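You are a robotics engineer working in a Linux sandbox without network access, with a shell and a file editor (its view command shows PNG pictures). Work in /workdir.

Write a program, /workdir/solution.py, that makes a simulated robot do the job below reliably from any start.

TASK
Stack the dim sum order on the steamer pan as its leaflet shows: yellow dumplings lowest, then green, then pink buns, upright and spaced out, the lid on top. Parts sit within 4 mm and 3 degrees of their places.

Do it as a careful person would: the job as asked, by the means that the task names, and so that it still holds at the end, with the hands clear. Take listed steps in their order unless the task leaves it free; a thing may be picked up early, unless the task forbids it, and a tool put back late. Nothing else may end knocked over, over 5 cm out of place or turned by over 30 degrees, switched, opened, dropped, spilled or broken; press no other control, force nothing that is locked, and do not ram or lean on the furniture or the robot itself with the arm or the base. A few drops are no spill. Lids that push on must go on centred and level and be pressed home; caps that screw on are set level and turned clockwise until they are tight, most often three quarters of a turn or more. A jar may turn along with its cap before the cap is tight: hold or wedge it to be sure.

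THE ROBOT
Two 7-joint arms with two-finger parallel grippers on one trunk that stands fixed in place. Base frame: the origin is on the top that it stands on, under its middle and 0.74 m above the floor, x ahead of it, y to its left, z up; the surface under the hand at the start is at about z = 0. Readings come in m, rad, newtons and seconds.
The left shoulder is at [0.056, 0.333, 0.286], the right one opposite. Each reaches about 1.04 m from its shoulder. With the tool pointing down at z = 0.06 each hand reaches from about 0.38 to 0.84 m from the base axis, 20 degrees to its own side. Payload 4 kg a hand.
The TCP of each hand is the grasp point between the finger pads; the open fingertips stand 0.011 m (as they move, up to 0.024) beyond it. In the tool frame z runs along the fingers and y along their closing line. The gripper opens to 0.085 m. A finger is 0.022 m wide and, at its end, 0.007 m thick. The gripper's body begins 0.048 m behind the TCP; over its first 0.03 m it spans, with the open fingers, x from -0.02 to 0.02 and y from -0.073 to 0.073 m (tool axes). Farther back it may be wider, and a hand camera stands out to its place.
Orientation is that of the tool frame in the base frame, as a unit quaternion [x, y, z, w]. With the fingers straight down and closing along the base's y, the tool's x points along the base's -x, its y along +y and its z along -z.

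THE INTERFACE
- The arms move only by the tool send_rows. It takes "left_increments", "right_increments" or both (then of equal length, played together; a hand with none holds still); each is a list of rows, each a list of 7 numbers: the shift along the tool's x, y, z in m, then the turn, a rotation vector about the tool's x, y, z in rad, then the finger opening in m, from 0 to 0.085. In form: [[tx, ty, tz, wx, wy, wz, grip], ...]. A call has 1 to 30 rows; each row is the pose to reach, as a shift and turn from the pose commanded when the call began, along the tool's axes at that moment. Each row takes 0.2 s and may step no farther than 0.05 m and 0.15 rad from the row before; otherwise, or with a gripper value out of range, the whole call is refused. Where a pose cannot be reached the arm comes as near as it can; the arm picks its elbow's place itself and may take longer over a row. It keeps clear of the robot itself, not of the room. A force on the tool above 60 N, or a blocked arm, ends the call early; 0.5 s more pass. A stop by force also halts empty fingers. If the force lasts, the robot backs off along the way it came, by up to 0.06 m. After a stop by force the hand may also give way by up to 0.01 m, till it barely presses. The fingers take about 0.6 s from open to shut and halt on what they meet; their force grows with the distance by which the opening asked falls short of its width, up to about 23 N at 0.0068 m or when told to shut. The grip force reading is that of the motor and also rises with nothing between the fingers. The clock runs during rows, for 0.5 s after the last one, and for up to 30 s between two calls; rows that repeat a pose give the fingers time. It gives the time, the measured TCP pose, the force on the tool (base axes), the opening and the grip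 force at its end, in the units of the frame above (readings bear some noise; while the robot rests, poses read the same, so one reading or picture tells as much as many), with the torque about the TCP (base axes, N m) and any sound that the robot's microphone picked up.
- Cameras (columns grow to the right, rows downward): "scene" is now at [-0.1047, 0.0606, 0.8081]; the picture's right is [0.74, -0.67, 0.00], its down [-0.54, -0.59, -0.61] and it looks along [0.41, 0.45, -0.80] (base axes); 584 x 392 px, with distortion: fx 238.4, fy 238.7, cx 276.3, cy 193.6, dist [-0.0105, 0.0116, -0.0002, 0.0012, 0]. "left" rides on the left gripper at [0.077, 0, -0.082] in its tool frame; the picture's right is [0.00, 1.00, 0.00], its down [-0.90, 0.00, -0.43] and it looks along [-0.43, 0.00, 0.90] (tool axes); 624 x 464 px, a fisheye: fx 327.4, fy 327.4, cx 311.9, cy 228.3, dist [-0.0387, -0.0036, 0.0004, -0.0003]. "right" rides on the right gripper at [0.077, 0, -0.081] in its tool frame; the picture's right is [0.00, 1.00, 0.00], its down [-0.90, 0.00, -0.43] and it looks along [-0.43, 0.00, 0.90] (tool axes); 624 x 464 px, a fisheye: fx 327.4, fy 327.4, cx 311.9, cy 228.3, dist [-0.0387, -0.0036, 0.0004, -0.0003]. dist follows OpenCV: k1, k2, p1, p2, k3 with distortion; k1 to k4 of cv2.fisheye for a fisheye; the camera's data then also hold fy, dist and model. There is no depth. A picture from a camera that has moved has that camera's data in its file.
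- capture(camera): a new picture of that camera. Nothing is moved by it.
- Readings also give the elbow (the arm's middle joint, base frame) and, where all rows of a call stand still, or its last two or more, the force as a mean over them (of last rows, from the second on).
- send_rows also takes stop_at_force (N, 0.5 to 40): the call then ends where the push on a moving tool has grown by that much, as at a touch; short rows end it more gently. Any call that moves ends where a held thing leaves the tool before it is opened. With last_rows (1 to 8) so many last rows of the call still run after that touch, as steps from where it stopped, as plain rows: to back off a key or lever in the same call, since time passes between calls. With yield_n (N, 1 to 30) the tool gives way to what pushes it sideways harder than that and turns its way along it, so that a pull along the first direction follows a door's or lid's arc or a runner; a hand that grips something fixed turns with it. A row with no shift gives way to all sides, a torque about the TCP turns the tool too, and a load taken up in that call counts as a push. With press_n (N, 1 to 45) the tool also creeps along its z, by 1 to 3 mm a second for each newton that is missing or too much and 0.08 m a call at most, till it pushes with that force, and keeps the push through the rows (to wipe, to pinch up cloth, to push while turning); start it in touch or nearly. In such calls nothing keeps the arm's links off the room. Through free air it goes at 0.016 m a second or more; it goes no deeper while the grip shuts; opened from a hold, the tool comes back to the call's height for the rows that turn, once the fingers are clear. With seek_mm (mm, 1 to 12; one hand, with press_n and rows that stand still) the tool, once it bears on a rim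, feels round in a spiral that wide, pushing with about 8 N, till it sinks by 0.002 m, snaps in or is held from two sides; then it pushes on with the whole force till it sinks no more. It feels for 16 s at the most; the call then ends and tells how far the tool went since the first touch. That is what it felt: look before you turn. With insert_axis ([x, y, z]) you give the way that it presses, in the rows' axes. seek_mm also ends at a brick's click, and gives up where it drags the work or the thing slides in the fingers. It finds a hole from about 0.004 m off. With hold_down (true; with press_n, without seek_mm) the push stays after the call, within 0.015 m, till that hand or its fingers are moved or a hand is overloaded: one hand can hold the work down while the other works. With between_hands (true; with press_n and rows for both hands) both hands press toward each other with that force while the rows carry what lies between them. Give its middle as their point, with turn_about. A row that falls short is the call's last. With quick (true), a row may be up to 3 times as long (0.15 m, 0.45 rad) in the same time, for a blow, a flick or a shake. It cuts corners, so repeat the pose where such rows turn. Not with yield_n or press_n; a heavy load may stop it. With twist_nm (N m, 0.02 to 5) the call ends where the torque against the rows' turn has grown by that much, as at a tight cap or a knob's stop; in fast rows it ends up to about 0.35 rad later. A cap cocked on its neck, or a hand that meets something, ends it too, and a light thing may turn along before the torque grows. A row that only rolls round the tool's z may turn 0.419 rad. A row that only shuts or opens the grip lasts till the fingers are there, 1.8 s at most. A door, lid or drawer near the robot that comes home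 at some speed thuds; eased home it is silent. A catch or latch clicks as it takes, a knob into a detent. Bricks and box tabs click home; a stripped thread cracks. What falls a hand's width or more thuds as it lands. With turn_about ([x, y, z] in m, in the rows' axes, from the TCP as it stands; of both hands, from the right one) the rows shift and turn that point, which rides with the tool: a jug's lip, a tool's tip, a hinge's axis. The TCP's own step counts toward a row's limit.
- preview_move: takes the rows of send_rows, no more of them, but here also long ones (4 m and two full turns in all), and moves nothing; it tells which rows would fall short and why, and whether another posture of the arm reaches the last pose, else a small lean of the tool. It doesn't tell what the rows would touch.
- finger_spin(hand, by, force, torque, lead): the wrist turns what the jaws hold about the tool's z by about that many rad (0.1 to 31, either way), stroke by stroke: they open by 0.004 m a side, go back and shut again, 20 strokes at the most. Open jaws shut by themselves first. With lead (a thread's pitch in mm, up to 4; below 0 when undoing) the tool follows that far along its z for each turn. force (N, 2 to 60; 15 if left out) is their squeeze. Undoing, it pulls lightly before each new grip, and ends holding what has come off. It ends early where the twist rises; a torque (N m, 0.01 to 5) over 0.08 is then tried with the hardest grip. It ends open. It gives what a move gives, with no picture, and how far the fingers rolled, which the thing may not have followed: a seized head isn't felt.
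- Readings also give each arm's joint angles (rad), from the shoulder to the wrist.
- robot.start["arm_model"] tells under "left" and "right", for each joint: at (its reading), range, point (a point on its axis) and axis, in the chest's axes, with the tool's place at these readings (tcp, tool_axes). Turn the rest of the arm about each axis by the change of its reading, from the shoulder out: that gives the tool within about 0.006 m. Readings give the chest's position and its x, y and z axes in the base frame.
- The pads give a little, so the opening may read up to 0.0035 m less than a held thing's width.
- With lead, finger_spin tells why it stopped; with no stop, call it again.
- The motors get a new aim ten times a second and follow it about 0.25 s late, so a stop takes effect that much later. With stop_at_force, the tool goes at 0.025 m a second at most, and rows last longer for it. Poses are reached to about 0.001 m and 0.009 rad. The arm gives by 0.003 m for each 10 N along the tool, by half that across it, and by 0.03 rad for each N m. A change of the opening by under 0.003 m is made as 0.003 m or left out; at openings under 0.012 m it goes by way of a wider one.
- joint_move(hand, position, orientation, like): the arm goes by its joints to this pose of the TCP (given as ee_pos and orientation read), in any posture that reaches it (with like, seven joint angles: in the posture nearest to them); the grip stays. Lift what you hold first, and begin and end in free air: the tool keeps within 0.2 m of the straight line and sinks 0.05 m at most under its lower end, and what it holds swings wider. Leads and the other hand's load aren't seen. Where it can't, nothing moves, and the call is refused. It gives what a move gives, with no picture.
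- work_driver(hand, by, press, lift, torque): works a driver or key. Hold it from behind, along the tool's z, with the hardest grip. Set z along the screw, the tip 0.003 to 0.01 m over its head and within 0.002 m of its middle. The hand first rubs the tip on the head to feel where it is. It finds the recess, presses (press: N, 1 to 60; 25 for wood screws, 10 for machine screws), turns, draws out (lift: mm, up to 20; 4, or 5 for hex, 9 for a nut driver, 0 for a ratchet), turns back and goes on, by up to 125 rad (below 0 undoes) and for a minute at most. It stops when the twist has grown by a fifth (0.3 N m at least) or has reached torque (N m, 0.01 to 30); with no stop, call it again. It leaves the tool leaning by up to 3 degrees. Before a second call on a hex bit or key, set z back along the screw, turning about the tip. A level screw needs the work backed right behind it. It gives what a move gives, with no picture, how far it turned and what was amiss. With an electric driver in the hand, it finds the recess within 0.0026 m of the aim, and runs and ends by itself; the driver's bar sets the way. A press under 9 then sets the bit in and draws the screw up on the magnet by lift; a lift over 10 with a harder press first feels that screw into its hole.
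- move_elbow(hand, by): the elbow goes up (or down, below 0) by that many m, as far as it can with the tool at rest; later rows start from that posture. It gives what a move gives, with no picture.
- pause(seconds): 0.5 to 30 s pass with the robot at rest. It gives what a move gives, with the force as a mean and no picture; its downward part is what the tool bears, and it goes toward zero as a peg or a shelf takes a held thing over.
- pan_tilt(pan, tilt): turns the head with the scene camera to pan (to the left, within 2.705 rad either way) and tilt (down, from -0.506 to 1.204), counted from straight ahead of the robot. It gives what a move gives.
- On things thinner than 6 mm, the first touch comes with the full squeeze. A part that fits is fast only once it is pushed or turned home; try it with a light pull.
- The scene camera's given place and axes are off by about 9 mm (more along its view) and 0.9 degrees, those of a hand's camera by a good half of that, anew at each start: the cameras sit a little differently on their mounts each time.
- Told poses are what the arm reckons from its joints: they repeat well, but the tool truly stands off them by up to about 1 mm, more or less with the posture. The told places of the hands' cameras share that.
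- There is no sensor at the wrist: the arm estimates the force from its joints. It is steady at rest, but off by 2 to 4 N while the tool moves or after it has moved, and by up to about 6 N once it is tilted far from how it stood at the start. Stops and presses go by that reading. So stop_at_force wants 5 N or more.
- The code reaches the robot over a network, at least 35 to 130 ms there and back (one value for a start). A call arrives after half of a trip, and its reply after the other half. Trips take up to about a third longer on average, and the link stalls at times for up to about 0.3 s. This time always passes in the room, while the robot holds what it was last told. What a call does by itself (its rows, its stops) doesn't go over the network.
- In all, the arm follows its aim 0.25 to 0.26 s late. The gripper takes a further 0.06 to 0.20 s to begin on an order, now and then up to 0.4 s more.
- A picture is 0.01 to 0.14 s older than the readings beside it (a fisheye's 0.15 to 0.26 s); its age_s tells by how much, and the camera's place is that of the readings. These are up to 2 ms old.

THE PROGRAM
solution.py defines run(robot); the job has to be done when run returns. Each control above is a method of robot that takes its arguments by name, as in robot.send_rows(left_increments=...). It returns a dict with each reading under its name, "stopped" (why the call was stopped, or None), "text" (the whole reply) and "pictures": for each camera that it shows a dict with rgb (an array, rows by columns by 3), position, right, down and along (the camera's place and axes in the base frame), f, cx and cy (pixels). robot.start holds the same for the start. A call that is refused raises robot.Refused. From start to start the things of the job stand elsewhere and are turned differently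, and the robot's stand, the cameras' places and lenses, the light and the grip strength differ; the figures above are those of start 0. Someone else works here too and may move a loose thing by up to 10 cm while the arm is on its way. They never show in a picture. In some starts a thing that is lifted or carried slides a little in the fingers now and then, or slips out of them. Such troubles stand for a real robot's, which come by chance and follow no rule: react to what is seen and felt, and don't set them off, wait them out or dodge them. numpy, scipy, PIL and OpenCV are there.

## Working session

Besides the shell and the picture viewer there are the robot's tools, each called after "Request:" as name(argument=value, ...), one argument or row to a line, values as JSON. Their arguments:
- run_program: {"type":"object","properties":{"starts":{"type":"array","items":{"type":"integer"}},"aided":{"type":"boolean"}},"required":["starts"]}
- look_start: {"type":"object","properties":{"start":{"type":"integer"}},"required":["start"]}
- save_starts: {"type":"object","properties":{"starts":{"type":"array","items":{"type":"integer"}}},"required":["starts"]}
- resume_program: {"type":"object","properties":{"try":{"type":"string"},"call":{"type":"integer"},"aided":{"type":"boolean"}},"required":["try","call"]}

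Start 0 reads:
time_s: 0.0
left_ee_pos: [0.1679, 0.6626, 0.361]
left_orientation: [0.0, 1.0, 0.0, 0.0]
left_contact_force: [0.0, 0.0, 0.0]
left_ft_torque: [0.0, 0.0, 0.0]
left_opening: 0.0853
left_grip_force: 0.2
left_joint angles: [-0.991, 0.084, 0.298, 1.599, -0.024, 1.463, -1.85]
left_elbow: [0.0749, 0.364, 0.7052]
right_ee_pos: [0.371, 0.0629, 0.2569]
right_orientation: [-0.001, 1.0, 0.001, 0.0]
right_contact_force: [0.0, 0.0, 0.0]
right_ft_torque: [0.0, 0.0, 0.0]
right_opening: 0.0853
right_grip_force: 0.0
right_joint angles: [0.908, 0.494, 0.016, 1.368, -0.009, 1.279, 2.25]
right_elbow: [0.1871, -0.176, 0.656]
chest position: [0.0, -0.0, 0.2857]
chest axes: [[1.0, 0.0004, 0.0], [-0.0004, 1.0, 0.0], [0.0, 0.0, 1.0]]
head pan, tilt: [0.831, 0.922]
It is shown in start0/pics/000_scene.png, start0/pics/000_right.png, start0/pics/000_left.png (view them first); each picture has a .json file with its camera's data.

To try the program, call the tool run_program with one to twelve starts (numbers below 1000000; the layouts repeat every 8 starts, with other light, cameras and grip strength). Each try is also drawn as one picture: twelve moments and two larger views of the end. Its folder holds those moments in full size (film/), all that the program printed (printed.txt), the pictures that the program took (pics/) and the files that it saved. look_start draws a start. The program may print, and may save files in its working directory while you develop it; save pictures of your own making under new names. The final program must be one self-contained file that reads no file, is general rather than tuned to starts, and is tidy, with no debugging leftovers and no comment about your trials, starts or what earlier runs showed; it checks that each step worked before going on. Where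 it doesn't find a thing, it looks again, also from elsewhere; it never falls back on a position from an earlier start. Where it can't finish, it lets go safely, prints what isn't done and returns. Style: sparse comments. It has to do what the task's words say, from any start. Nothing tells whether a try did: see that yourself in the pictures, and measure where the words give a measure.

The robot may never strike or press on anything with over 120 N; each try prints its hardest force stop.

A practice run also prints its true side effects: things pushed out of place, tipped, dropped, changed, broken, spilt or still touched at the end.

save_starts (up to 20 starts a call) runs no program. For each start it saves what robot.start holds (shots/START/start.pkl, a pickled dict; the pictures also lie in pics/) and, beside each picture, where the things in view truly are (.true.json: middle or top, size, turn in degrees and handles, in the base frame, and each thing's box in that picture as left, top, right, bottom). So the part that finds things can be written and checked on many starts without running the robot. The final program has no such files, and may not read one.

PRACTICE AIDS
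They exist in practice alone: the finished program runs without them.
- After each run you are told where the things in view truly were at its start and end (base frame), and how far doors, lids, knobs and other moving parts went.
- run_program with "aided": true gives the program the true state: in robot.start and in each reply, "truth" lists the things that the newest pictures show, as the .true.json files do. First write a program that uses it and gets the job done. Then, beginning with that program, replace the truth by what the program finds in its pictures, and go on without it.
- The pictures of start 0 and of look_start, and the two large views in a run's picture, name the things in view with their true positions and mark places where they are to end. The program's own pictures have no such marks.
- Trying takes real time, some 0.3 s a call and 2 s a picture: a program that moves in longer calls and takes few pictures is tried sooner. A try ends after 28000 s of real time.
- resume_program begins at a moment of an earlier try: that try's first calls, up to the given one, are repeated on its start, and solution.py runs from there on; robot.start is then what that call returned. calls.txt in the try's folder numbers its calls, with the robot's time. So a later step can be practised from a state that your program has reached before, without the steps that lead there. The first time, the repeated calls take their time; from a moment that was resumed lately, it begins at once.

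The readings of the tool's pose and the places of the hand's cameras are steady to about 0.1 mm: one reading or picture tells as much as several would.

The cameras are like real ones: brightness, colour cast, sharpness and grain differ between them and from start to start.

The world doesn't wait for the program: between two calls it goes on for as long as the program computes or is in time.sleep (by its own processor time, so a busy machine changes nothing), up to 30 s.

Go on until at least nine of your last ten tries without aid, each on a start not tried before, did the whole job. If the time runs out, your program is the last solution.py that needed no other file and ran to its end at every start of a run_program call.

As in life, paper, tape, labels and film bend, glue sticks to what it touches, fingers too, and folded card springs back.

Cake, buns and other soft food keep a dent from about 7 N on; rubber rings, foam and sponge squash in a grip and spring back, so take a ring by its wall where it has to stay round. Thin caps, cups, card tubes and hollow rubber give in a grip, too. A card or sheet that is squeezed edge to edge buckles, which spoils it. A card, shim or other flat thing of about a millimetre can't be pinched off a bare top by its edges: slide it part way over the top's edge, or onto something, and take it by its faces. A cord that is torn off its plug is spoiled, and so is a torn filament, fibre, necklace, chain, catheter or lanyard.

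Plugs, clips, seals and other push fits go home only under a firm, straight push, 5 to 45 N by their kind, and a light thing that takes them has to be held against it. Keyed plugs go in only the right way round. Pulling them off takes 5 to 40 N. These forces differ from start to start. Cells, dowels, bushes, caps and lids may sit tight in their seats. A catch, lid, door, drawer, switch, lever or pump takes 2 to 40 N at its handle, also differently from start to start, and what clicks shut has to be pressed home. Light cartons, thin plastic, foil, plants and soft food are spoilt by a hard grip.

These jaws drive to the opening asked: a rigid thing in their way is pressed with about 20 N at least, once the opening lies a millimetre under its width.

```bash
cd /workdir; ls -laR . | head -50; cat start0/pics/*.json; nproc; python3 -c "import cv2, scipy, numpy; print(cv2.__version__, scipy.__version__, numpy.__version__)"; pip list 2>/dev/null
```

```text
.:
total 16
drwxr-xr-x  4 agent agent 4096 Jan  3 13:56 .
drwxr-xr-x 22 root  root  4096 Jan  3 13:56 ..
drwxr-xr-x  2 agent agent 4096 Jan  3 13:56 pics
drwxr-xr-x  3 agent agent 4096 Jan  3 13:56 start0

./pics:
total 8
drwxr-xr-x 2 agent agent 4096 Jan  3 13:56 .
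drwxr-xr-x 4 agent agent 4096 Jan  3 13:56 ..

./start0:
total 12
drwxr-xr-x 3 agent agent 4096 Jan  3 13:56 .
drwxr-xr-x 4 agent agent 4096 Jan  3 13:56 ..
drwxr-xr-x 2 agent agent 4096 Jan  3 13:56 pics

./start0/pics:
total 1128
drwxr-xr-x 2 agent agent   4096 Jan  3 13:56 .
drwxr-xr-x 3 agent agent   4096 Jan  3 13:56 ..
-rw-r--r-- 1 agent agent    275 Jan  1  1970 000_left.json
-rw-r--r-- 1 agent agent 386035 Jan  1  1970 000_left.png
-rw-r--r-- 1 agent agent    270 Jan  1  1970 000_right.json
-rw-r--r-- 1 agent agent 399825 Jan  1  1970 000_right.png
-rw-r--r-- 1 agent agent    277 Jan  1  1970 000_scene.json
-rw-r--r-- 1 agent agent 341433 Jan  1  1970 000_scene.png
{"position": [0.0918, 0.6622, 0.4423], "right": [-0.0003, 1.0, -0.0002], "down": [0.9025, 0.0004, 0.4308], "along": [0.4308, -0.0001, -0.9025], "f": 327.4, "cx": 311.9, "cy": 228.3, "fy": 327.4, "dist": [-0.0387, -0.0036, 0.0004, -0.0003], "model": "fisheye", "age_s": 0.239}{"position": [0.293, 0.0628, 0.3389], "right": [-0.001, 1.0, 0.0011], "down": [0.9021, 0.0004, 0.4315], "along": [0.4315, 0.0015, -0.9021], "f": 327.4, "cx": 311.9, "cy": 228.3, "fy": 327.4, "dist": [-0.0387, -0.0036, 0.0004, -0.0003], "model": "fisheye", "age_s": 0.19}{"position": [-0.1047, 0.0606, 0.8081], "right": [0.7392, -0.6735, 0.0], "down": [-0.5361, -0.5884, -0.6052], "along": [0.4076, 0.4474, -0.796], "f": 238.4, "cx": 276.3, "cy": 193.6, "fy": 238.7, "dist": [-0.0105, 0.0116, -0.0002, 0.0012, 0], "model": "radial", "age_s": 0.094}2
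4.12.0 1.16.1 2.3.5
```

View /workdir/start0/pics/000_scene.png

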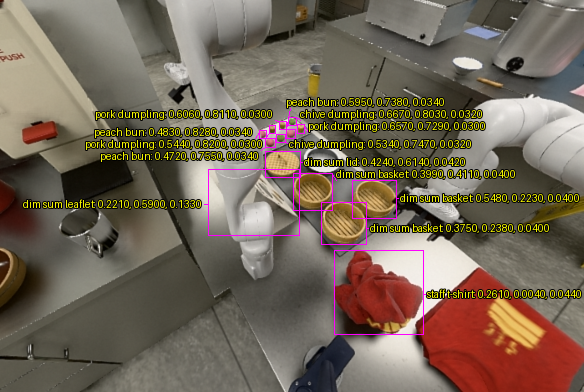

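View /workdir/start0/pics/000_right.png

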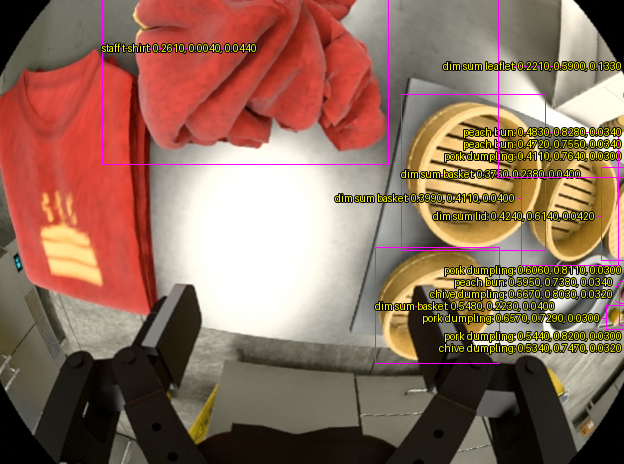

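View /workdir/start0/pics/000_left.png

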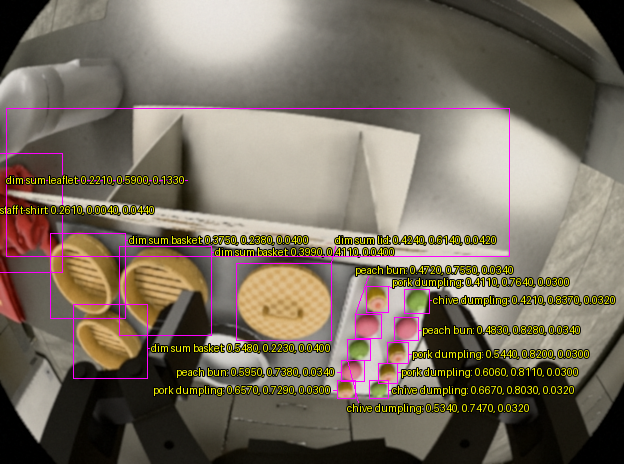

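Request:
save_starts(
  starts=[0,1,2,3,4,5,6,7,8,9,10,11,12,13,14,15],
)

```text
shots/0: start.pkl, pics/000_scene.true.json, pics/000_right.true.json, pics/000_left.true.json
shots/1: start.pkl, pics/000_scene.true.json, pics/000_right.true.json, pics/000_left.true.json
start 2: the simulator could not run this start; take another
shots/3: start.pkl, pics/000_scene.true.json, pics/000_right.true.json, pics/000_left.true.json
shots/4: start.pkl, pics/000_scene.true.json, pics/000_right.true.json, pics/000_left.true.json
shots/5: start.pkl, pics/000_scene.true.json, pics/000_right.true.json, pics/000_left.true.json
shots/6: start.pkl, pics/000_scene.true.json, pics/000_right.true.json, pics/000_left.true.json
shots/7: start.pkl, pics/000_scene.true.json, pics/000_right.true.json, pics/000_left.true.json
shots/8: start.pkl, pics/000_scene.true.json, pics/000_right.true.json, pics/000_left.true.json
shots/9: start.pkl, pics/000_scene.true.json, pics/000_right.true.json, pics/000_left.true.json
shots/10: start.pkl, pics/000_scene.true.json, pics/000_right.true.json, pics/000_left.true.json
shots/11: start.pkl, pics/000_scene.true.json, pics/000_right.true.json, pics/000_left.true.json
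shots/12: start.pkl, pics/000_scene.true.json, pics/000_right.true.json, pics/000_left.true.json
shots/13: start.pkl, pics/000_scene.true.json, pics/000_right.true.json, pics/000_left.true.json
shots/14: start.pkl, pics/000_scene.true.json, pics/000_right.true.json, pics/000_left.true.json
shots/15: start.pkl, pics/000_scene.true.json, pics/000_right.true.json, pics/000_left.true.json
```

Request:
look_start(
  start=1,
)

```text
time_s: 0.0
left_ee_pos: [0.3895, 0.2445, 0.3467]
left_orientation: [0.0, 1.0, 0.0, 0.0]
left_contact_force: [0.0, 0.0, 0.0]
left_ft_torque: [0.0, 0.0, 0.0]
left_opening: 0.0852
left_grip_force: 0.0
left_joint angles: [-0.778, 0.634, -1.784, 1.63, 0.62, 1.648, 2.143]
left_elbow: [0.2249, 0.5109, 0.6289]
right_ee_pos: [0.4989, -0.3352, 0.2441]
right_orientation: [0.0, 1.0, 0.0, 0.0]
right_contact_force: [0.0, 0.0, 0.0]
right_ft_torque: [0.0, 0.0, 0.0]
right_opening: 0.0852
right_grip_force: 0.0
right_joint angles: [-0.756, 0.738, -1.342, 1.587, 0.728, 1.405, 2.485]
right_elbow: [0.2559, -0.5289, 0.601]
chest position: [0.0001, 0.0001, 0.2859]
chest axes: [[1.0, 0.0, 0.0], [0.0, 1.0, 0.0], [0.0, 0.0, 1.0]]
head pan, tilt: [-0.164, 1.115]
pictures: runs/002_start1/pics/000_scene.png, runs/002_start1/pics/000_right.png, runs/002_start1/pics/000_left.png
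```

```bash
cd /workdir; python3 - <<'E'
import pickle,json
s=pickle.load(open('shots/0/start.pkl','rb'))
for k,v in s.items():
    if k!='pictures': print(k,':',v)
for k,v in s['pictures'].items(): print(k,{a:b for a,b in v.items() if a!='rgb'})
E
cat shots/0/pics/000_scene.true.json; ls shots/0/pics
```

```text
stopped : None
text : time_s: 0.0
left_ee_pos: [0.1679, 0.6626, 0.361]
left_orientation: [0.0, 1.0, 0.0, 0.0]
left_contact_force: [0.0, 0.0, 0.0]
left_ft_torque: [0.0, 0.0, 0.0]
left_opening: 0.0853
left_grip_force: 0.2
left_joint angles: [-0.991, 0.084, 0.298, 1.599, -0.024, 1.463, -1.85]
left_elbow: [0.0749, 0.364, 0.7052]
right_ee_pos: [0.371, 0.0629, 0.2569]
right_orientation: [-0.001, 1.0, 0.001, 0.0]
right_contact_force: [0.0, 0.0, 0.0]
right_ft_torque: [0.0, 0.0, 0.0]
right_opening: 0.0853
right_grip_force: 0.0
right_joint angles: [0.908, 0.494, 0.016, 1.368, -0.009, 1.279, 2.25]
right_elbow: [0.1871, -0.176, 0.656]
chest position: [0.0, -0.0, 0.2857]
chest axes: [[1.0, 0.0004, 0.0], [-0.0004, 1.0, 0.0], [0.0, 0.0, 1.0]]
head pan, tilt: [0.831, 0.922]
time_s : 0.0
left_ee_pos : [0.1679, 0.6626, 0.361]
left_orientation : [0.0, 1.0, 0.0, 0.0]
left_contact_force : [0.0, 0.0, 0.0]
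left_ft_torque : [0.0, 0.0, 0.0]
left_opening : 0.0853
left_grip_force : 0.2
left_joint angles : [-0.991, 0.084, 0.298, 1.599, -0.024, 1.463, -1.85]
left_elbow : [0.0749, 0.364, 0.7052]
right_ee_pos : [0.371, 0.0629, 0.2569]
right_orientation : [-0.001, 1.0, 0.001, 0.0]
right_contact_force : [0.0, 0.0, 0.0]
right_ft_torque : [0.0, 0.0, 0.0]
right_opening : 0.0853
right_grip_force : 0.0
right_joint angles : [0.908, 0.494, 0.016, 1.368, -0.009, 1.279, 2.25]
right_elbow : [0.1871, -0.176, 0.656]
chest position : [0.0, -0.0, 0.2857]
chest axes : [[1.0, 0.0004, 0.0], [-0.0004, 1.0, 0.0], [0.0, 0.0, 1.0]]
head pan, tilt : [0.831, 0.922]
arm_model : {'left': {'at': [-0.99152, 0.08378, 0.29828, 1.59959, -0.02461, 1.46206, -1.8497], 'range': [[-3.05433, 3.05433], [-2.19911, 2.19911], [-3.05433, 3.05433], [0.03491, 2.53073], [-3.05433, 3.05433], [-2.04204, 2.04204], [-3.05433, 3.05433]], 'point': [[0.06, 0.33, -0.1283], [0.0555, 0.3329, 0.0], [0.0598, 0.3512, 0.2097], [0.0756, 0.3641, 0.4192], [0.1388, 0.5615, 0.3964], [0.168, 0.6627, 0.3849], [0.1681, 0.6627, 0.2174]], 'axis': [[0.0, 0.0, -1.0], [-0.8369, 0.5474, 0.0], [0.0458, 0.0701, 0.9965], [-0.9602, 0.2781, 0.0246], [0.274, 0.9556, -0.1086], [-0.9613, 0.2756, 0.0002], [-0.0002, 0.0, -1.0]], 'slides': [False, False, False, False, False, False, False], 'tcp': [0.1681, 0.6627, 0.0754], 'tool_axes': [[-1.0, 0.0003, 0.0002], [0.0003, 1.0, 0.0], [-0.0002, 0.0, -1.0]]}, 'right': {'at': [0.90775, 0.4934, 0.01571, 1.36781, -0.0082, 1.27933, 2.2506], 'range': [[-3.05433, 3.05433], [-2.19911, 2.19911], [-3.05433, 3.05433], [0.03491, 2.53073], [-3.05433, 3.05433], [-2.04204, 2.04204], [-3.05433, 3.05433]], 'point': [[0.06, -0.33, -0.1283], [0.0642, -0.3333, 0.0], [0.1306, -0.2587, 0.1853], [0.187, -0.1762, 0.3706], [0.3074, -0.0168, 0.3108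], [0.3711, 0.0623, 0.2805], [0.371, 0.0626, 0.1131]], 'axis': [[0.0, 0.0, 1.0], [-0.7881, 0.6156, 0.0], [-0.2916, -0.3733, -0.8807], [-0.7795, 0.6264, -0.0074], [-0.6019, -0.7455, 0.2862], [-0.778, 0.6283, 0.0004], [-0.0004, -0.0012, 1.0]], 'slides': [False, False, False, False, False, False, False], 'tcp': [0.3711, 0.0628, -0.029], 'tool_axes': [[-1.0, -0.0005, -0.0004], [-0.0005, 1.0, 0.0012], [0.0004, 0.0012, -1.0]]}}
scene {'position': array([-0.1047,  0.0606,  0.8081]), 'right': array([ 0.7392, -0.6735,  0.    ]), 'down': array([-0.5361, -0.5884, -0.6052]), 'along': array([ 0.4076,  0.4474, -0.796 ]), 'f': 238.4, 'cx': 276.3, 'cy': 193.6, 'fy': 238.7, 'dist': array([-0.0105,  0.0116, -0.0002,  0.0012,  0.    ]), 'model': 'radial', 'age_s': 0.094}
right {'position': array([0.293 , 0.0628, 0.3389]), 'right': array([-0.001 ,  1.    ,  0.0011]), 'down': array([9.021e-01, 4.000e-04, 4.315e-01]), 'along': array([ 0.4315,  0.0015, -0.9021]), 'f': 327.4, 'cx': 311.9, 'cy': 228.3, 'fy': 327.4, 'dist': array([-0.0387, -0.0036,  0.0004, -0.0003]), 'model': 'fisheye', 'age_s': 0.19}
left {'position': array([0.0918, 0.6622, 0.4423]), 'right': array([-3.e-04,  1.e+00, -2.e-04]), 'down': array([9.025e-01, 4.000e-04, 4.308e-01]), 'along': array([ 4.308e-01, -1.000e-04, -9.025e-01]), 'f': 327.4, 'cx': 311.9, 'cy': 228.3, 'fy': 327.4, 'dist': array([-0.0387, -0.0036,  0.0004, -0.0003]), 'model': 'fisheye', 'age_s': 0.239}
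{"time_s": 0.0, "things": [{"name": "dim sum basket", "centre": [0.548, 0.223, 0.04], "size": [0.148, 0.148, 0.056], "yaw": 82.0, "tilt": 0, "foot_top_z": [0.012, 0.068], "box": [352, 180, 396, 218]}, {"name": "pork dumpling", "centre": [0.657, 0.729, 0.03], "size": [0.033, 0.031, 0.028], "yaw": 82.0, "tilt": 0, "foot_top_z": [0.016, 0.044], "box": [297, 124, 304, 133]}, {"name": "pork dumpling", "centre": [0.606, 0.811, 0.03], "size": [0.033, 0.031, 0.028], "yaw": 132.0, "tilt": 0, "foot_top_z": [0.016, 0.044], "box": [279, 121, 286, 129]}, {"name": "pork dumpling", "centre": [0.544, 0.82, 0.03], "size": [0.033, 0.031, 0.028], "yaw": -178.0, "tilt": 0, "foot_top_z": [0.016, 0.044], "box": [269, 125, 275, 133]}, {"name": "pork dumpling", "centre": [0.411, 0.764, 0.03], "size": [0.033, 0.031, 0.028], "yaw": -128.0, "tilt": 0, "foot_top_z": [0.016, 0.044]}, {"name": "dim sum basket", "centre": [0.375, 0.238, 0.04], "size": [0.148, 0.148, 0.056], "yaw": 82.0, "tilt": 0, "foot_top_z": [0.012, 0.068], "box": [321, 202, 366, 244]}, {"name": "chive dumpling", "centre": [0.667, 0.803, 0.032], "size": [0.039, 0.037, 0.031], "yaw": 82.0, "tilt": 0, "foot_top_z": [0.016, 0.047], "box": [288, 117, 296, 125]}, {"name": "chive dumpling", "centre": [0.534, 0.747, 0.032], "size": [0.039, 0.037, 0.031], "yaw": 132.0, "tilt": 0, "foot_top_z": [0.016, 0.047], "box": [276, 134, 285, 142]}, {"name": "chive dumpling", "centre": [0.421, 0.837, 0.032], "size": [0.039, 0.037, 0.031], "yaw": -178.0, "tilt": 0, "foot_top_z": [0.016, 0.047]}, {"name": "dim sum basket", "centre": [0.399, 0.411, 0.04], "size": [0.148, 0.148, 0.056], "yaw": 82.0, "tilt": 0, "foot_top_z": [0.012, 0.068], "box": [293, 173, 332, 210]}, {"name": "peach bun", "centre": [0.595, 0.738, 0.034], "size": [0.043, 0.041, 0.035],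 "yaw": 82.0, "tilt": 0, "foot_top_z": [0.016, 0.051], "box": [286, 129, 295, 138]}, {"name": "peach bun", "centre": [0.472, 0.755, 0.034], "size": [0.043, 0.041, 0.035], "yaw": 132.0, "tilt": 0, "foot_top_z": [0.016, 0.051], "box": [265, 138, 275, 147]}, {"name": "peach bun", "centre": [0.483, 0.828, 0.034], "size": [0.043, 0.041, 0.035], "yaw": -178.0, "tilt": 0, "foot_top_z": [0.016, 0.051], "box": [259, 130, 266, 138]}, {"name": "dim sum lid", "centre": [0.424, 0.614, 0.042], "size": [0.15, 0.15, 0.06], "yaw": 82.0, "tilt": 0, "foot_top_z": [0.012, 0.072], "handles": [[0.424, 0.614, 0.065]], "box": [265, 151, 300, 177]}, {"name": "staff t-shirt", "centre": [0.261, 0.004, 0.044], "corners": [[0.191, 0.116, 0.002], [0.187, -0.062, 0.061], [0.341, -0.079, 0.003], [0.345, 0.141, 0.007]], "top_z": 0.144, "own_corners": [[0.356, -0.001, 0.004], [0.248, -0.014, 0.002], [0.359, 0.121, 0.012], [0.322, -0.065, 0.001]], "lies_open": 0.12, "neck": [0.156, 0.051, 0.005], "box": [334, 250, 423, 334]}, {"name": "dim sum leaflet", "centre": [0.221, 0.59, 0.133], "size": [0.42, 0.193, 0.265], "yaw": 82.0, "tilt": 0, "foot_top_z": [0.0, 0.265], "box": [208, 169, 299, 235]}]}000_left.json
000_left.png
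000_left.true.json
000_right.json
000_right.png
000_right.true.json
000_scene.json
000_scene.png
000_scene.true.json
```

View /workdir/runs/002_start1/pics/000_scene.png

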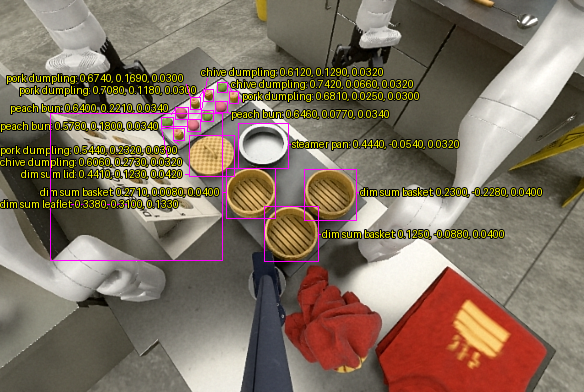

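```bash
cd /workdir; mkdir -p v; python3 - <<'E'
import pickle,json,cv2,numpy as np,glob
for n in [0,1,3,4,5,6,7,8,9,10,11,12,13,14,15]:
    s=pickle.load(open(f'shots/{n}/start.pkl','rb'))
    print('==',n,s['left_ee_pos'],s['right_ee_pos'],s['head pan, tilt'],s['pictures']['scene']['position'],s['chest position'])
    th={}
    for c in ['scene','left','right']:
        for t in json.load(open(f'shots/{n}/pics/000_{c}.true.json'))['things']:
            th[(t['name'],tuple(t['centre']))]=t
    for k,t in sorted(th.items()):
        print('   ',t['name'],t['centre'],t.get('size'),t.get('yaw'),t.get('foot_top_z'))
ims=[]
for n in [0,1,10,3,4,5,6,7]:
    s=pickle.load(open(f'shots/{n}/start.pkl','rb'))
    ims.append(s['pictures']['scene']['rgb'][:,:,::-1])
cv2.imwrite('v/a.png',np.vstack([np.hstack(ims[i:i+2]) for i in range(0,8,2)]))
E
```

```text
== 0 [0.1679, 0.6626, 0.361] [0.371, 0.0629, 0.2569] [0.831, 0.922] [-0.1047  0.0606  0.8081] [0.0, -0.0, 0.2857]
    chive dumpling [0.421, 0.837, 0.032] [0.039, 0.037, 0.031] -178.0 [0.016, 0.047]
    chive dumpling [0.534, 0.747, 0.032] [0.039, 0.037, 0.031] 132.0 [0.016, 0.047]
    chive dumpling [0.667, 0.803, 0.032] [0.039, 0.037, 0.031] 82.0 [0.016, 0.047]
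    dim sum basket [0.375, 0.238, 0.04] [0.148, 0.148, 0.056] 82.0 [0.012, 0.068]
    dim sum basket [0.399, 0.411, 0.04] [0.148, 0.148, 0.056] 82.0 [0.012, 0.068]
    dim sum basket [0.548, 0.223, 0.04] [0.148, 0.148, 0.056] 82.0 [0.012, 0.068]
    dim sum leaflet [0.221, 0.59, 0.133] [0.42, 0.193, 0.265] 82.0 [0.0, 0.265]
    dim sum lid [0.424, 0.614, 0.042] [0.15, 0.15, 0.06] 82.0 [0.012, 0.072]
    peach bun [0.472, 0.755, 0.034] [0.043, 0.041, 0.035] 132.0 [0.016, 0.051]
    peach bun [0.483, 0.828, 0.034] [0.043, 0.041, 0.035] -178.0 [0.016, 0.051]
    peach bun [0.595, 0.738, 0.034] [0.043, 0.041, 0.035] 82.0 [0.016, 0.051]
    pork dumpling [0.411, 0.764, 0.03] [0.033, 0.031, 0.028] -128.0 [0.016, 0.044]
    pork dumpling [0.544, 0.82, 0.03] [0.033, 0.031, 0.028] -178.0 [0.016, 0.044]
    pork dumpling [0.606, 0.811, 0.03] [0.033, 0.031, 0.028] 132.0 [0.016, 0.044]
    pork dumpling [0.657, 0.729, 0.03] [0.033, 0.031, 0.028] 82.0 [0.016, 0.044]
    staff t-shirt [0.261, 0.004, 0.044] None None None
== 1 [0.3895, 0.2445, 0.3467] [0.4989, -0.3352, 0.2441] [-0.164, 1.115] [-0.0932 -0.011   0.7935] [0.0001, 0.0001, 0.2859]
    chive dumpling [0.606, 0.273, 0.032] [0.039, 0.037, 0.031] 133.0 [0.016, 0.047]
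    chive dumpling [0.612, 0.129, 0.032] [0.039, 0.037, 0.031] 83.0 [0.016, 0.047]
    chive dumpling [0.742, 0.066, 0.032] [0.039, 0.037, 0.031] 33.0 [0.016, 0.047]
    dim sum basket [0.125, -0.088, 0.04] [0.148, 0.148, 0.056] 33.0 [0.012, 0.068]
    dim sum basket [0.23, -0.228, 0.04] [0.148, 0.148, 0.056] 33.0 [0.012, 0.068]
    dim sum basket [0.271, 0.008, 0.04] [0.148, 0.148, 0.056] 33.0 [0.012, 0.068]
    dim sum leaflet [0.338, 0.31, 0.133] [0.42, 0.193, 0.265] 37.0 [0.0, 0.265]
    dim sum lid [0.441, 0.123, 0.042] [0.15, 0.15, 0.06] 33.0 [0.012, 0.072]
    peach bun [0.578, 0.18, 0.034] [0.043, 0.041, 0.035] 83.0 [0.016, 0.051]
    peach bun [0.64, 0.221, 0.034] [0.043, 0.041, 0.035] 133.0 [0.016, 0.051]
    peach bun [0.646, 0.077, 0.034] [0.043, 0.041, 0.035] 33.0 [0.016, 0.051]
    pork dumpling [0.544, 0.232, 0.03] [0.033, 0.031, 0.028] -177.0 [0.016, 0.044]
    pork dumpling [0.674, 0.169, 0.03] [0.033, 0.031, 0.028] 133.0 [0.016, 0.044]
    pork dumpling [0.681, 0.025, 0.03] [0.033, 0.031, 0.028] 33.0 [0.016, 0.044]
    pork dumpling [0.708, 0.118, 0.03] [0.033, 0.031, 0.028] 83.0 [0.016, 0.044]
    steamer pan [0.444, -0.054, 0.032] [0.164, 0.164, 0.04] 33.0 [0.012, 0.052]
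== 3 [0.4505, 0.4902, 0.308] [0.3738, 0.0422, 0.3569] [0.552, 0.801] [-0.0838  0.0468  0.8183] [0.0001, -0.0, 0.286]
    chive dumpling [0.472, 0.803, 0.032] [0.039, 0.037, 0.031] 180.0 [0.016, 0.047]
    chive dumpling [0.58, 0.709, 0.032] [0.039, 0.037, 0.031] 130.0 [0.016, 0.047]
    chive dumpling [0.716, 0.759, 0.032] [0.039, 0.037, 0.031] 80.0 [0.016, 0.047]
    dim sum basket [0.401, 0.207, 0.04] [0.148, 0.148, 0.056] 80.0 [0.012, 0.068]
    dim sum basket [0.432, 0.379, 0.04] [0.148, 0.148, 0.056] 80.0 [0.012, 0.068]
    dim sum basket [0.574, 0.185, 0.04] [0.148, 0.148, 0.056] 80.0 [0.012, 0.068]
    dim sum board [0.537, 0.471, 0.006] [0.74, 0.34, 0.012] 80.0 [0.0, 0.012]
    dim sum leaflet [0.248, 0.59, 0.133] [0.42, 0.193, 0.265] 79.0 [0.0, 0.265]
    dim sum lid [0.466, 0.581, 0.042] [0.15, 0.15, 0.06] 80.0 [0.012, 0.072]
    peach bun [0.519, 0.72, 0.034] [0.043, 0.041, 0.035] 130.0 [0.016, 0.051]
    peach bun [0.533, 0.792, 0.034] [0.043, 0.041, 0.035] 180.0 [0.016, 0.051]
    peach bun [0.641, 0.697, 0.034] [0.043, 0.041, 0.035] 80.0 [0.016, 0.051]
    pork dumpling [0.458, 0.731, 0.03] [0.033, 0.031, 0.028] -130.0 [0.016, 0.044]
    pork dumpling [0.594, 0.781, 0.03] [0.033, 0.031, 0.028] 180.0 [0.016, 0.044]
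    pork dumpling [0.655, 0.77, 0.03] [0.033, 0.031, 0.028] 130.0 [0.016, 0.044]
    pork dumpling [0.702, 0.686, 0.03] [0.033, 0.031, 0.028] 80.0 [0.016, 0.044]
== 4 [0.4671, 0.5897, 0.2632] [0.373, 0.0489, 0.2357] [0.435, 0.888] [-0.0836  0.0354  0.8108] [-0.0001, -0.0002, 0.2858]
    chive dumpling [0.489, 0.805, 0.032] [0.039, 0.037, 0.031] 178.0 [0.016, 0.047]
    chive dumpling [0.595, 0.707, 0.032] [0.039, 0.037, 0.031] 128.0 [0.016, 0.047]
    chive dumpling [0.732, 0.753, 0.032] [0.039, 0.037, 0.031] 78.0 [0.016, 0.047]
    dim sum basket [0.399, 0.211, 0.04] [0.148, 0.148, 0.056] 78.0 [0.012, 0.068]
    dim sum basket [0.436, 0.382, 0.04] [0.148, 0.148, 0.056] 78.0 [0.012, 0.068]
    dim sum basket [0.572, 0.184, 0.04] [0.148, 0.148, 0.056] 78.0 [0.012, 0.068]
    dim sum leaflet [0.259, 0.617, 0.133] [0.42, 0.193, 0.265] 72.0 [0.0, 0.265]
    dim sum lid [0.476, 0.583, 0.042] [0.15, 0.15, 0.06] 78.0 [0.012, 0.072]
    peach bun [0.534, 0.72, 0.034] [0.043, 0.041, 0.035] 128.0 [0.016, 0.051]
    peach bun [0.55, 0.792, 0.034] [0.043, 0.041, 0.035] 178.0 [0.016, 0.051]
    peach bun [0.656, 0.694, 0.034] [0.043, 0.041, 0.035] 78.0 [0.016, 0.051]
    pork dumpling [0.474, 0.733, 0.03] [0.033, 0.031, 0.028] -132.0 [0.016, 0.044]
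    pork dumpling [0.611, 0.779, 0.03] [0.033, 0.031, 0.028] 178.0 [0.016, 0.044]
    pork dumpling [0.671, 0.766, 0.03] [0.033, 0.031, 0.028] 128.0 [0.016, 0.044]
    pork dumpling [0.716, 0.681, 0.03] [0.033, 0.031, 0.028] 78.0 [0.016, 0.044]
    staff t-shirt [0.27, -0.015, 0.044] None None None
== 5 [0.3955, 0.4866, 0.3392] [0.3703, 0.0669, 0.2354] [0.496, 0.831] [-0.0828  0.0418  0.8158] [0.0001, 0.0, 0.2857]
    chive dumpling [0.509, 0.726, 0.032] [0.039, 0.037, 0.031] 179.0 [0.016, 0.047]
    chive dumpling [0.616, 0.629, 0.032] [0.039, 0.037, 0.031] 129.0 [0.016, 0.047]
    chive dumpling [0.753, 0.677, 0.032] [0.039, 0.037, 0.031] 79.0 [0.016, 0.047]
    dim sum basket [0.428, 0.13, 0.04] [0.148, 0.148, 0.056] 79.0 [0.012, 0.068]
    dim sum basket [0.461, 0.302, 0.04] [0.148, 0.148, 0.056] 79.0 [0.012, 0.068]
    dim sum basket [0.601, 0.106, 0.04] [0.148, 0.148, 0.056] 78.0 [0.012, 0.068]
    dim sum board [0.569, 0.393, 0.006] [0.74, 0.34, 0.012] 79.0 [0.0, 0.012]
    dim sum leaflet [0.564, 0.354, 0.089] [0.42, 0.193, 0.265] 130.0 [-0.062, 0.239]
    dim sum lid [0.5, 0.504, 0.042] [0.15, 0.15, 0.06] 79.0 [0.012, 0.072]
    peach bun [0.556, 0.641, 0.034] [0.043, 0.041, 0.035] 129.0 [0.016, 0.051]
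    peach bun [0.57, 0.714, 0.034] [0.043, 0.041, 0.035] 179.0 [0.016, 0.051]
    peach bun [0.677, 0.617, 0.034] [0.043, 0.041, 0.035] 79.0 [0.016, 0.051]
    pork dumpling [0.495, 0.653, 0.03] [0.033, 0.031, 0.028] -131.0 [0.016, 0.044]
    pork dumpling [0.631, 0.702, 0.03] [0.033, 0.031, 0.028] 179.0 [0.016, 0.044]
    pork dumpling [0.738, 0.605, 0.03] [0.033, 0.031, 0.028] 79.0 [0.016, 0.044]
    staff t-shirt [0.301, -0.097, 0.044] None None None
== 6 [0.3872, 0.5274, 0.3636] [0.4993, -0.3357, 0.2447] [0.553, 0.855] [-0.0866  0.0453  0.8136] [-0.0002, -0.0, 0.2858]
    chive dumpling [0.484, 0.744, 0.032] [0.039, 0.037, 0.031] -179.0 [0.016, 0.047]
    chive dumpling [0.595, 0.652, 0.032] [0.039, 0.037, 0.031] 131.0 [0.016, 0.047]
    chive dumpling [0.729, 0.705, 0.032] [0.039, 0.037, 0.031] 81.0 [0.016, 0.047]
    dim sum basket [0.426, 0.146, 0.04] [0.148, 0.148, 0.056] 81.0 [0.012, 0.068]
    dim sum basket [0.454, 0.319, 0.04] [0.148, 0.148, 0.056] 81.0 [0.012, 0.068]
    dim sum basket [0.6, 0.128, 0.04] [0.148, 0.148, 0.056] 81.0 [0.012, 0.068]
    dim sum lid [0.483, 0.522, 0.042] [0.15, 0.15, 0.06] 81.0 [0.012, 0.072]
    folded staff t-shirt [0.433, -0.367, 0.029] [0.286, 0.372, 0.02] 82.0 [0.02, 0.039]
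    folded staff t-shirt [0.439, -0.362, 0.01] [0.286, 0.372, 0.02] 80.0 [0.0, 0.02]
    peach bun [0.533, 0.661, 0.034] [0.043, 0.041, 0.035] 131.0 [0.016, 0.051]
    peach bun [0.545, 0.734, 0.034] [0.043, 0.041, 0.035] -179.0 [0.016, 0.051]
    peach bun [0.656, 0.642, 0.034] [0.043, 0.041, 0.035] 81.0 [0.016, 0.051]
    pork dumpling [0.472, 0.671, 0.03] [0.033, 0.031, 0.028] -129.0 [0.016, 0.044]
    pork dumpling [0.606, 0.725, 0.03] [0.033, 0.031, 0.028] -179.0 [0.016, 0.044]
    pork dumpling [0.668, 0.715, 0.03] [0.033, 0.031, 0.028] 131.0 [0.016, 0.044]
    pork dumpling [0.717, 0.632, 0.03] [0.033, 0.031, 0.028] 81.0 [0.016, 0.044]
== 7 [0.4111, 0.2065, 0.336] [0.4996, -0.3362, 0.2445] [0.18, 1.051] [-0.0884  0.013   0.798 ] [0.0001, 0.0001, 0.2858]
    chive dumpling [0.632, 0.285, 0.032] [0.039, 0.037, 0.031] 135.0 [0.016, 0.047]
    chive dumpling [0.642, 0.141, 0.032] [0.039, 0.037, 0.031] 85.0 [0.016, 0.047]
    chive dumpling [0.774, 0.082, 0.032] [0.039, 0.037, 0.031] 35.0 [0.016, 0.047]
    dim sum basket [0.161, -0.089, 0.04] [0.148, 0.148, 0.056] 35.0 [0.012, 0.068]
    dim sum basket [0.269, -0.226, 0.04] [0.148, 0.148, 0.056] 35.0 [0.012, 0.068]
    dim sum basket [0.304, 0.011, 0.04] [0.148, 0.148, 0.056] 35.0 [0.012, 0.068]
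    dim sum leaflet [0.338, 0.308, 0.133] [0.42, 0.193, 0.265] 37.0 [0.0, 0.265]
    dim sum lid [0.471, 0.131, 0.042] [0.15, 0.15, 0.06] 35.0 [0.012, 0.072]
    peach bun [0.606, 0.192, 0.034] [0.043, 0.041, 0.035] 85.0 [0.016, 0.051]
    peach bun [0.667, 0.234, 0.034] [0.043, 0.041, 0.035] 135.0 [0.016, 0.051]
    peach bun [0.677, 0.09, 0.034] [0.043, 0.041, 0.035] 35.0 [0.016, 0.051]
    pork dumpling [0.571, 0.243, 0.03] [0.033, 0.031, 0.028] -175.0 [0.016, 0.044]
    pork dumpling [0.703, 0.184, 0.03] [0.033, 0.031, 0.028] 135.0 [0.016, 0.044]
    pork dumpling [0.713, 0.04, 0.03] [0.033, 0.031, 0.028] 35.0 [0.016, 0.044]
    pork dumpling [0.738, 0.133, 0.03] [0.033, 0.031, 0.028] 85.0 [0.016, 0.044]
    steamer pan [0.479, -0.046, 0.032] [0.164, 0.164, 0.04] 35.0 [0.012, 0.052]
== 8 [0.416, 0.5146, 0.3458] [0.3756, 0.0158, 0.3157] [0.524, 0.871] [-0.0861  0.0426  0.8124] [0.0001, -0.0001, 0.2858]
    chive dumpling [0.421, 0.837, 0.032] [0.039, 0.037, 0.031] -178.0 [0.016, 0.047]
    chive dumpling [0.534, 0.747, 0.032] [0.039, 0.037, 0.031] 132.0 [0.016, 0.047]
    chive dumpling [0.667, 0.803, 0.032] [0.039, 0.037, 0.031] 82.0 [0.016, 0.047]
    dim sum basket [0.375, 0.238, 0.04] [0.148, 0.148, 0.056] 82.0 [0.012, 0.068]
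    dim sum basket [0.399, 0.411, 0.04] [0.148, 0.148, 0.056] 82.0 [0.012, 0.068]
    dim sum basket [0.548, 0.223, 0.04] [0.148, 0.148, 0.056] 82.0 [0.012, 0.068]
    dim sum leaflet [0.221, 0.59, 0.133] [0.42, 0.193, 0.265] 82.0 [0.0, 0.265]
    dim sum lid [0.424, 0.614, 0.042] [0.15, 0.15, 0.06] 82.0 [0.012, 0.072]
    peach bun [0.472, 0.755, 0.034] [0.043, 0.041, 0.035] 132.0 [0.016, 0.051]
    peach bun [0.483, 0.828, 0.034] [0.043, 0.041, 0.035] -178.0 [0.016, 0.051]
    peach bun [0.595, 0.738, 0.034] [0.043, 0.041, 0.035] 82.0 [0.016, 0.051]
    pork dumpling [0.411, 0.764, 0.03] [0.033, 0.031, 0.028] -128.0 [0.016, 0.044]
    pork dumpling [0.544, 0.82, 0.03] [0.033, 0.031, 0.028] -178.0 [0.016, 0.044]
    pork dumpling [0.606, 0.811, 0.03] [0.033, 0.031, 0.028] 132.0 [0.016, 0.044]
    pork dumpling [0.657, 0.729, 0.03] [0.033, 0.031, 0.028] 82.0 [0.016, 0.044]
    staff t-shirt [0.261, 0.004, 0.044] None None None
== 9 [0.4136, 0.2014, 0.2978] [0.4982, -0.3354, 0.2977] [0.024, 1.075] [-0.0892  0.0018  0.7963] [0.0001, 0.0, 0.2858]
    chive dumpling [0.606, 0.273, 0.032] [0.039, 0.037, 0.031] 133.0 [0.016, 0.047]
    chive dumpling [0.612, 0.129, 0.032] [0.039, 0.037, 0.031] 83.0 [0.016, 0.047]
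    chive dumpling [0.742, 0.066, 0.032] [0.039, 0.037, 0.031] 33.0 [0.016, 0.047]
    dim sum basket [0.125, -0.088, 0.04] [0.148, 0.148, 0.056] 33.0 [0.012, 0.068]
    dim sum basket [0.23, -0.228, 0.04] [0.148, 0.148, 0.056] 33.0 [0.012, 0.068]
    dim sum basket [0.271, 0.008, 0.04] [0.148, 0.148, 0.056] 33.0 [0.012, 0.068]
    dim sum board [0.411, -0.004, 0.006] [0.74, 0.34, 0.012] 33.0 [0.0, 0.012]
    dim sum leaflet [0.338, 0.31, 0.133] [0.42, 0.193, 0.265] 37.0 [0.0, 0.265]
    dim sum lid [0.441, 0.123, 0.042] [0.15, 0.15, 0.06] 33.0 [0.012, 0.072]
    peach bun [0.578, 0.18, 0.034] [0.043, 0.041, 0.035] 83.0 [0.016, 0.051]
    peach bun [0.64, 0.221, 0.034] [0.043, 0.041, 0.035] 133.0 [0.016, 0.051]
    peach bun [0.646, 0.077, 0.034] [0.043, 0.041, 0.035] 33.0 [0.016, 0.051]
    pork dumpling [0.544, 0.232, 0.03] [0.033, 0.031, 0.028] -177.0 [0.016, 0.044]
    pork dumpling [0.674, 0.169, 0.03] [0.033, 0.031, 0.028] 133.0 [0.016, 0.044]
    pork dumpling [0.681, 0.025, 0.03] [0.033, 0.031, 0.028] 33.0 [0.016, 0.044]
    pork dumpling [0.708, 0.118, 0.03] [0.033, 0.031, 0.028] 83.0 [0.016, 0.044]
== 10 [0.4105, 0.6166, 0.3401] [0.4988, -0.3348, 0.2446] [0.489, 0.845] [-0.0833  0.0408  0.8145] [0.0, 0.0002, 0.2859]
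    chive dumpling [0.498, 0.773, 0.032] [0.039, 0.037, 0.031] 178.0 [0.016, 0.047]
    chive dumpling [0.604, 0.675, 0.032] [0.039, 0.037, 0.031] 128.0 [0.016, 0.047]
    chive dumpling [0.74, 0.721, 0.032] [0.039, 0.037, 0.031] 78.0 [0.016, 0.047]
    dim sum basket [0.409, 0.179, 0.04] [0.148, 0.148, 0.056] 78.0 [0.012, 0.068]
    dim sum basket [0.445, 0.35, 0.04] [0.148, 0.148, 0.056] 78.0 [0.012, 0.068]
    dim sum basket [0.581, 0.152, 0.04] [0.148, 0.148, 0.056] 78.0 [0.012, 0.068]
    dim sum lid [0.485, 0.551, 0.042] [0.15, 0.15, 0.06] 78.0 [0.012, 0.072]
    folded staff t-shirt [0.388, -0.334, 0.029] [0.286, 0.372, 0.02] 79.0 [0.02, 0.039]
    folded staff t-shirt [0.395, -0.329, 0.01] [0.286, 0.372, 0.02] 77.0 [0.0, 0.02]
    peach bun [0.543, 0.688, 0.034] [0.043, 0.041, 0.035] 128.0 [0.016, 0.051]
    peach bun [0.558, 0.76, 0.034] [0.043, 0.041, 0.035] 178.0 [0.016, 0.051]
    peach bun [0.664, 0.662, 0.034] [0.043, 0.041, 0.035] 78.0 [0.016, 0.051]
    pork dumpling [0.482, 0.701, 0.03] [0.033, 0.031, 0.028] -132.0 [0.016, 0.044]
    pork dumpling [0.619, 0.747, 0.03] [0.033, 0.031, 0.028] 178.0 [0.016, 0.044]
    pork dumpling [0.68, 0.734, 0.03] [0.033, 0.031, 0.028] 128.0 [0.016, 0.044]
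    pork dumpling [0.725, 0.649, 0.03] [0.033, 0.031, 0.028] 78.0 [0.016, 0.044]
== 11 [0.4335, 0.4525, 0.3592] [0.452, 0.0835, 0.2901] [0.606, 0.82] [-0.0873  0.0504  0.8167] [-0.0002, -0.0, 0.2859]
    chive dumpling [0.472, 0.803, 0.032] [0.039, 0.037, 0.031] 180.0 [0.016, 0.047]
    chive dumpling [0.58, 0.709, 0.032] [0.039, 0.037, 0.031] 130.0 [0.016, 0.047]
    chive dumpling [0.716, 0.759, 0.032] [0.039, 0.037, 0.031] 80.0 [0.016, 0.047]
    dim sum basket [0.401, 0.207, 0.04] [0.148, 0.148, 0.056] 80.0 [0.012, 0.068]
    dim sum basket [0.432, 0.379, 0.04] [0.148, 0.148, 0.056] 80.0 [0.012, 0.068]
    dim sum basket [0.574, 0.185, 0.04] [0.148, 0.148, 0.056] 80.0 [0.012, 0.068]
    dim sum leaflet [0.248, 0.59, 0.133] [0.42, 0.193, 0.265] 79.0 [0.0, 0.265]
    dim sum lid [0.466, 0.581, 0.042] [0.15, 0.15, 0.06] 80.0 [0.012, 0.072]
    peach bun [0.519, 0.72, 0.034] [0.043, 0.041, 0.035] 130.0 [0.016, 0.051]
    peach bun [0.533, 0.792, 0.034] [0.043, 0.041, 0.035] 180.0 [0.016, 0.051]
    peach bun [0.641, 0.697, 0.034] [0.043, 0.041, 0.035] 80.0 [0.016, 0.051]
    pork dumpling [0.458, 0.731, 0.03] [0.033, 0.031, 0.028] -130.0 [0.016, 0.044]
    pork dumpling [0.594, 0.781, 0.03] [0.033, 0.031, 0.028] 180.0 [0.016, 0.044]
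    pork dumpling [0.655, 0.77, 0.03] [0.033, 0.031, 0.028] 130.0 [0.016, 0.044]
    pork dumpling [0.702, 0.686, 0.03] [0.033, 0.031, 0.028] 80.0 [0.016, 0.044]
    staff t-shirt [0.278, -0.023, 0.044] None None None
== 12 [0.2094, 0.7811, 0.2807] [0.3761, 0.007, 0.3625] [0.621, 0.822] [-0.0882  0.0514  0.8166] [0.0001, 0.0, 0.2857]
    chive dumpling [0.489, 0.805, 0.032] [0.039, 0.037, 0.031] 178.0 [0.016, 0.047]
    chive dumpling [0.595, 0.707, 0.032] [0.039, 0.037, 0.031] 128.0 [0.016, 0.047]
    chive dumpling [0.732, 0.753, 0.032] [0.039, 0.037, 0.031] 78.0 [0.016, 0.047]
    dim sum basket [0.4, 0.211, 0.04] [0.148, 0.148, 0.056] 78.0 [0.012, 0.068]
    dim sum basket [0.436, 0.382, 0.04] [0.148, 0.148, 0.056] 78.0 [0.012, 0.068]
    dim sum basket [0.572, 0.184, 0.04] [0.148, 0.148, 0.056] 78.0 [0.012, 0.068]
    dim sum leaflet [0.259, 0.617, 0.133] [0.42, 0.193, 0.265] 72.0 [0.0, 0.265]
    dim sum lid [0.476, 0.583, 0.042] [0.15, 0.15, 0.06] 78.0 [0.012, 0.072]
    peach bun [0.534, 0.72, 0.034] [0.043, 0.041, 0.035] 128.0 [0.016, 0.051]
    peach bun [0.55, 0.792, 0.034] [0.043, 0.041, 0.035] 178.0 [0.016, 0.051]
    peach bun [0.656, 0.694, 0.034] [0.043, 0.041, 0.035] 78.0 [0.016, 0.051]
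    pork dumpling [0.474, 0.733, 0.03] [0.033, 0.031, 0.028] -132.0 [0.016, 0.044]
    pork dumpling [0.611, 0.779, 0.03] [0.033, 0.031, 0.028] 178.0 [0.016, 0.044]
    pork dumpling [0.671, 0.766, 0.03] [0.033, 0.031, 0.028] 128.0 [0.016, 0.044]
    pork dumpling [0.716, 0.681, 0.03] [0.033, 0.031, 0.028] 78.0 [0.016, 0.044]
    staff t-shirt [0.27, -0.015, 0.044] None None None
== 13 [0.3805, 0.4989, 0.3636] [0.3711, 0.0621, 0.3214] [0.56, 0.88] [-0.0881  0.0451  0.8116] [-0.0001, 0.0001, 0.2858]
    chive dumpling [0.51, 0.726, 0.032] [0.039, 0.037, 0.031] 179.0 [0.016, 0.047]
    chive dumpling [0.617, 0.629, 0.032] [0.039, 0.037, 0.031] 129.0 [0.016, 0.047]
    chive dumpling [0.753, 0.677, 0.032] [0.039, 0.037, 0.031] 79.0 [0.016, 0.047]
    dim sum basket [0.428, 0.13, 0.04] [0.148, 0.148, 0.056] 79.0 [0.012, 0.068]
    dim sum basket [0.461, 0.302, 0.04] [0.148, 0.148, 0.056] 79.0 [0.012, 0.068]
    dim sum basket [0.602, 0.106, 0.04] [0.148, 0.148, 0.056] 78.0 [0.012, 0.068]
    dim sum leaflet [0.564, 0.353, 0.089] [0.42, 0.193, 0.265] 130.0 [-0.062, 0.239]
    dim sum lid [0.5, 0.504, 0.042] [0.15, 0.15, 0.06] 79.0 [0.012, 0.072]
    peach bun [0.556, 0.641, 0.034] [0.043, 0.041, 0.035] 129.0 [0.016, 0.051]
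    peach bun [0.57, 0.714, 0.034] [0.043, 0.041, 0.035] 179.0 [0.016, 0.051]
    peach bun [0.677, 0.617, 0.034] [0.043, 0.041, 0.035] 79.0 [0.016, 0.051]
    pork dumpling [0.495, 0.653, 0.03] [0.033, 0.031, 0.028] -131.0 [0.016, 0.044]
    pork dumpling [0.631, 0.702, 0.03] [0.033, 0.031, 0.028] 179.0 [0.016, 0.044]
    pork dumpling [0.692, 0.689, 0.03] [0.033, 0.031, 0.028] 129.0 [0.016, 0.044]
    pork dumpling [0.738, 0.605, 0.03] [0.033, 0.031, 0.028] 79.0 [0.016, 0.044]
    staff t-shirt [0.301, -0.097, 0.044] None None None
== 14 [0.4046, 0.4786, 0.3057] [0.4991, -0.3353, 0.306] [0.445, 0.85] [-0.0819  0.0373  0.814 ] [-0.0001, 0.0001, 0.2857]
    chive dumpling [0.484, 0.744, 0.032] [0.039, 0.037, 0.031] -179.0 [0.016, 0.047]
    chive dumpling [0.595, 0.652, 0.032] [0.039, 0.037, 0.031] 131.0 [0.016, 0.047]
    dim sum basket [0.426, 0.146, 0.04] [0.148, 0.148, 0.056] 81.0 [0.012, 0.068]
    dim sum basket [0.454, 0.319, 0.04] [0.148, 0.148, 0.056] 81.0 [0.012, 0.068]
    dim sum basket [0.6, 0.128, 0.04] [0.148, 0.148, 0.056] 81.0 [0.012, 0.068]
    dim sum leaflet [0.244, 0.366, 0.133] [0.42, 0.193, 0.265] 85.0 [0.0, 0.265]
    dim sum lid [0.483, 0.522, 0.042] [0.15, 0.15, 0.06] 81.0 [0.012, 0.072]
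    folded staff t-shirt [0.433, -0.367, 0.029] [0.286, 0.372, 0.02] 82.0 [0.02, 0.039]
    folded staff t-shirt [0.439, -0.362, 0.01] [0.286, 0.372, 0.02] 80.0 [0.0, 0.02]
    peach bun [0.533, 0.661, 0.034] [0.043, 0.041, 0.035] 131.0 [0.016, 0.051]
    peach bun [0.545, 0.734, 0.034] [0.043, 0.041, 0.035] -179.0 [0.016, 0.051]
    peach bun [0.656, 0.642, 0.034] [0.043, 0.041, 0.035] 81.0 [0.016, 0.051]
    pork dumpling [0.472, 0.671, 0.03] [0.033, 0.031, 0.028] -129.0 [0.016, 0.044]
    pork dumpling [0.606, 0.725, 0.03] [0.033, 0.031, 0.028] -179.0 [0.016, 0.044]
    pork dumpling [0.668, 0.715, 0.03] [0.033, 0.031, 0.028] 131.0 [0.016, 0.044]
    pork dumpling [0.717, 0.632, 0.03] [0.033, 0.031, 0.028] 81.0 [0.016, 0.044]
== 15 [0.4148, 0.1981, 0.3379] [0.4987, -0.3351, 0.2445] [0.147, 1.107] [-0.0923  0.01    0.7941] [0.0001, 0.0, 0.2858]
    chive dumpling [0.632, 0.285, 0.032] [0.039, 0.037, 0.031] 135.0 [0.016, 0.047]
    chive dumpling [0.642, 0.141, 0.032] [0.039, 0.037, 0.031] 85.0 [0.016, 0.047]
    chive dumpling [0.774, 0.082, 0.032] [0.039, 0.037, 0.031] 35.0 [0.016, 0.047]
    dim sum basket [0.161, -0.089, 0.04] [0.148, 0.148, 0.056] 35.0 [0.012, 0.068]
    dim sum basket [0.269, -0.226, 0.04] [0.148, 0.148, 0.056] 35.0 [0.012, 0.068]
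    dim sum basket [0.304, 0.011, 0.04] [0.148, 0.148, 0.056] 35.0 [0.012, 0.068]
    dim sum leaflet [0.338, 0.308, 0.133] [0.42, 0.193, 0.265] 37.0 [0.0, 0.265]
    dim sum lid [0.471, 0.131, 0.042] [0.15, 0.15, 0.06] 35.0 [0.012, 0.072]
    peach bun [0.606, 0.192, 0.034] [0.043, 0.041, 0.035] 85.0 [0.016, 0.051]
    peach bun [0.667, 0.234, 0.034] [0.043, 0.041, 0.035] 135.0 [0.016, 0.051]
    peach bun [0.677, 0.09, 0.034] [0.043, 0.041, 0.035] 35.0 [0.016, 0.051]
    pork dumpling [0.571, 0.243, 0.03] [0.033, 0.031, 0.028] -175.0 [0.016, 0.044]
    pork dumpling [0.703, 0.184, 0.03] [0.033, 0.031, 0.028] 135.0 [0.016, 0.044]
    pork dumpling [0.713, 0.04, 0.03] [0.033, 0.031, 0.028] 35.0 [0.016, 0.044]
    pork dumpling [0.738, 0.133, 0.03] [0.033, 0.031, 0.028] 85.0 [0.016, 0.044]
    steamer pan [0.479, -0.046, 0.032] [0.164, 0.164, 0.04] 35.0 [0.012, 0.052]
```

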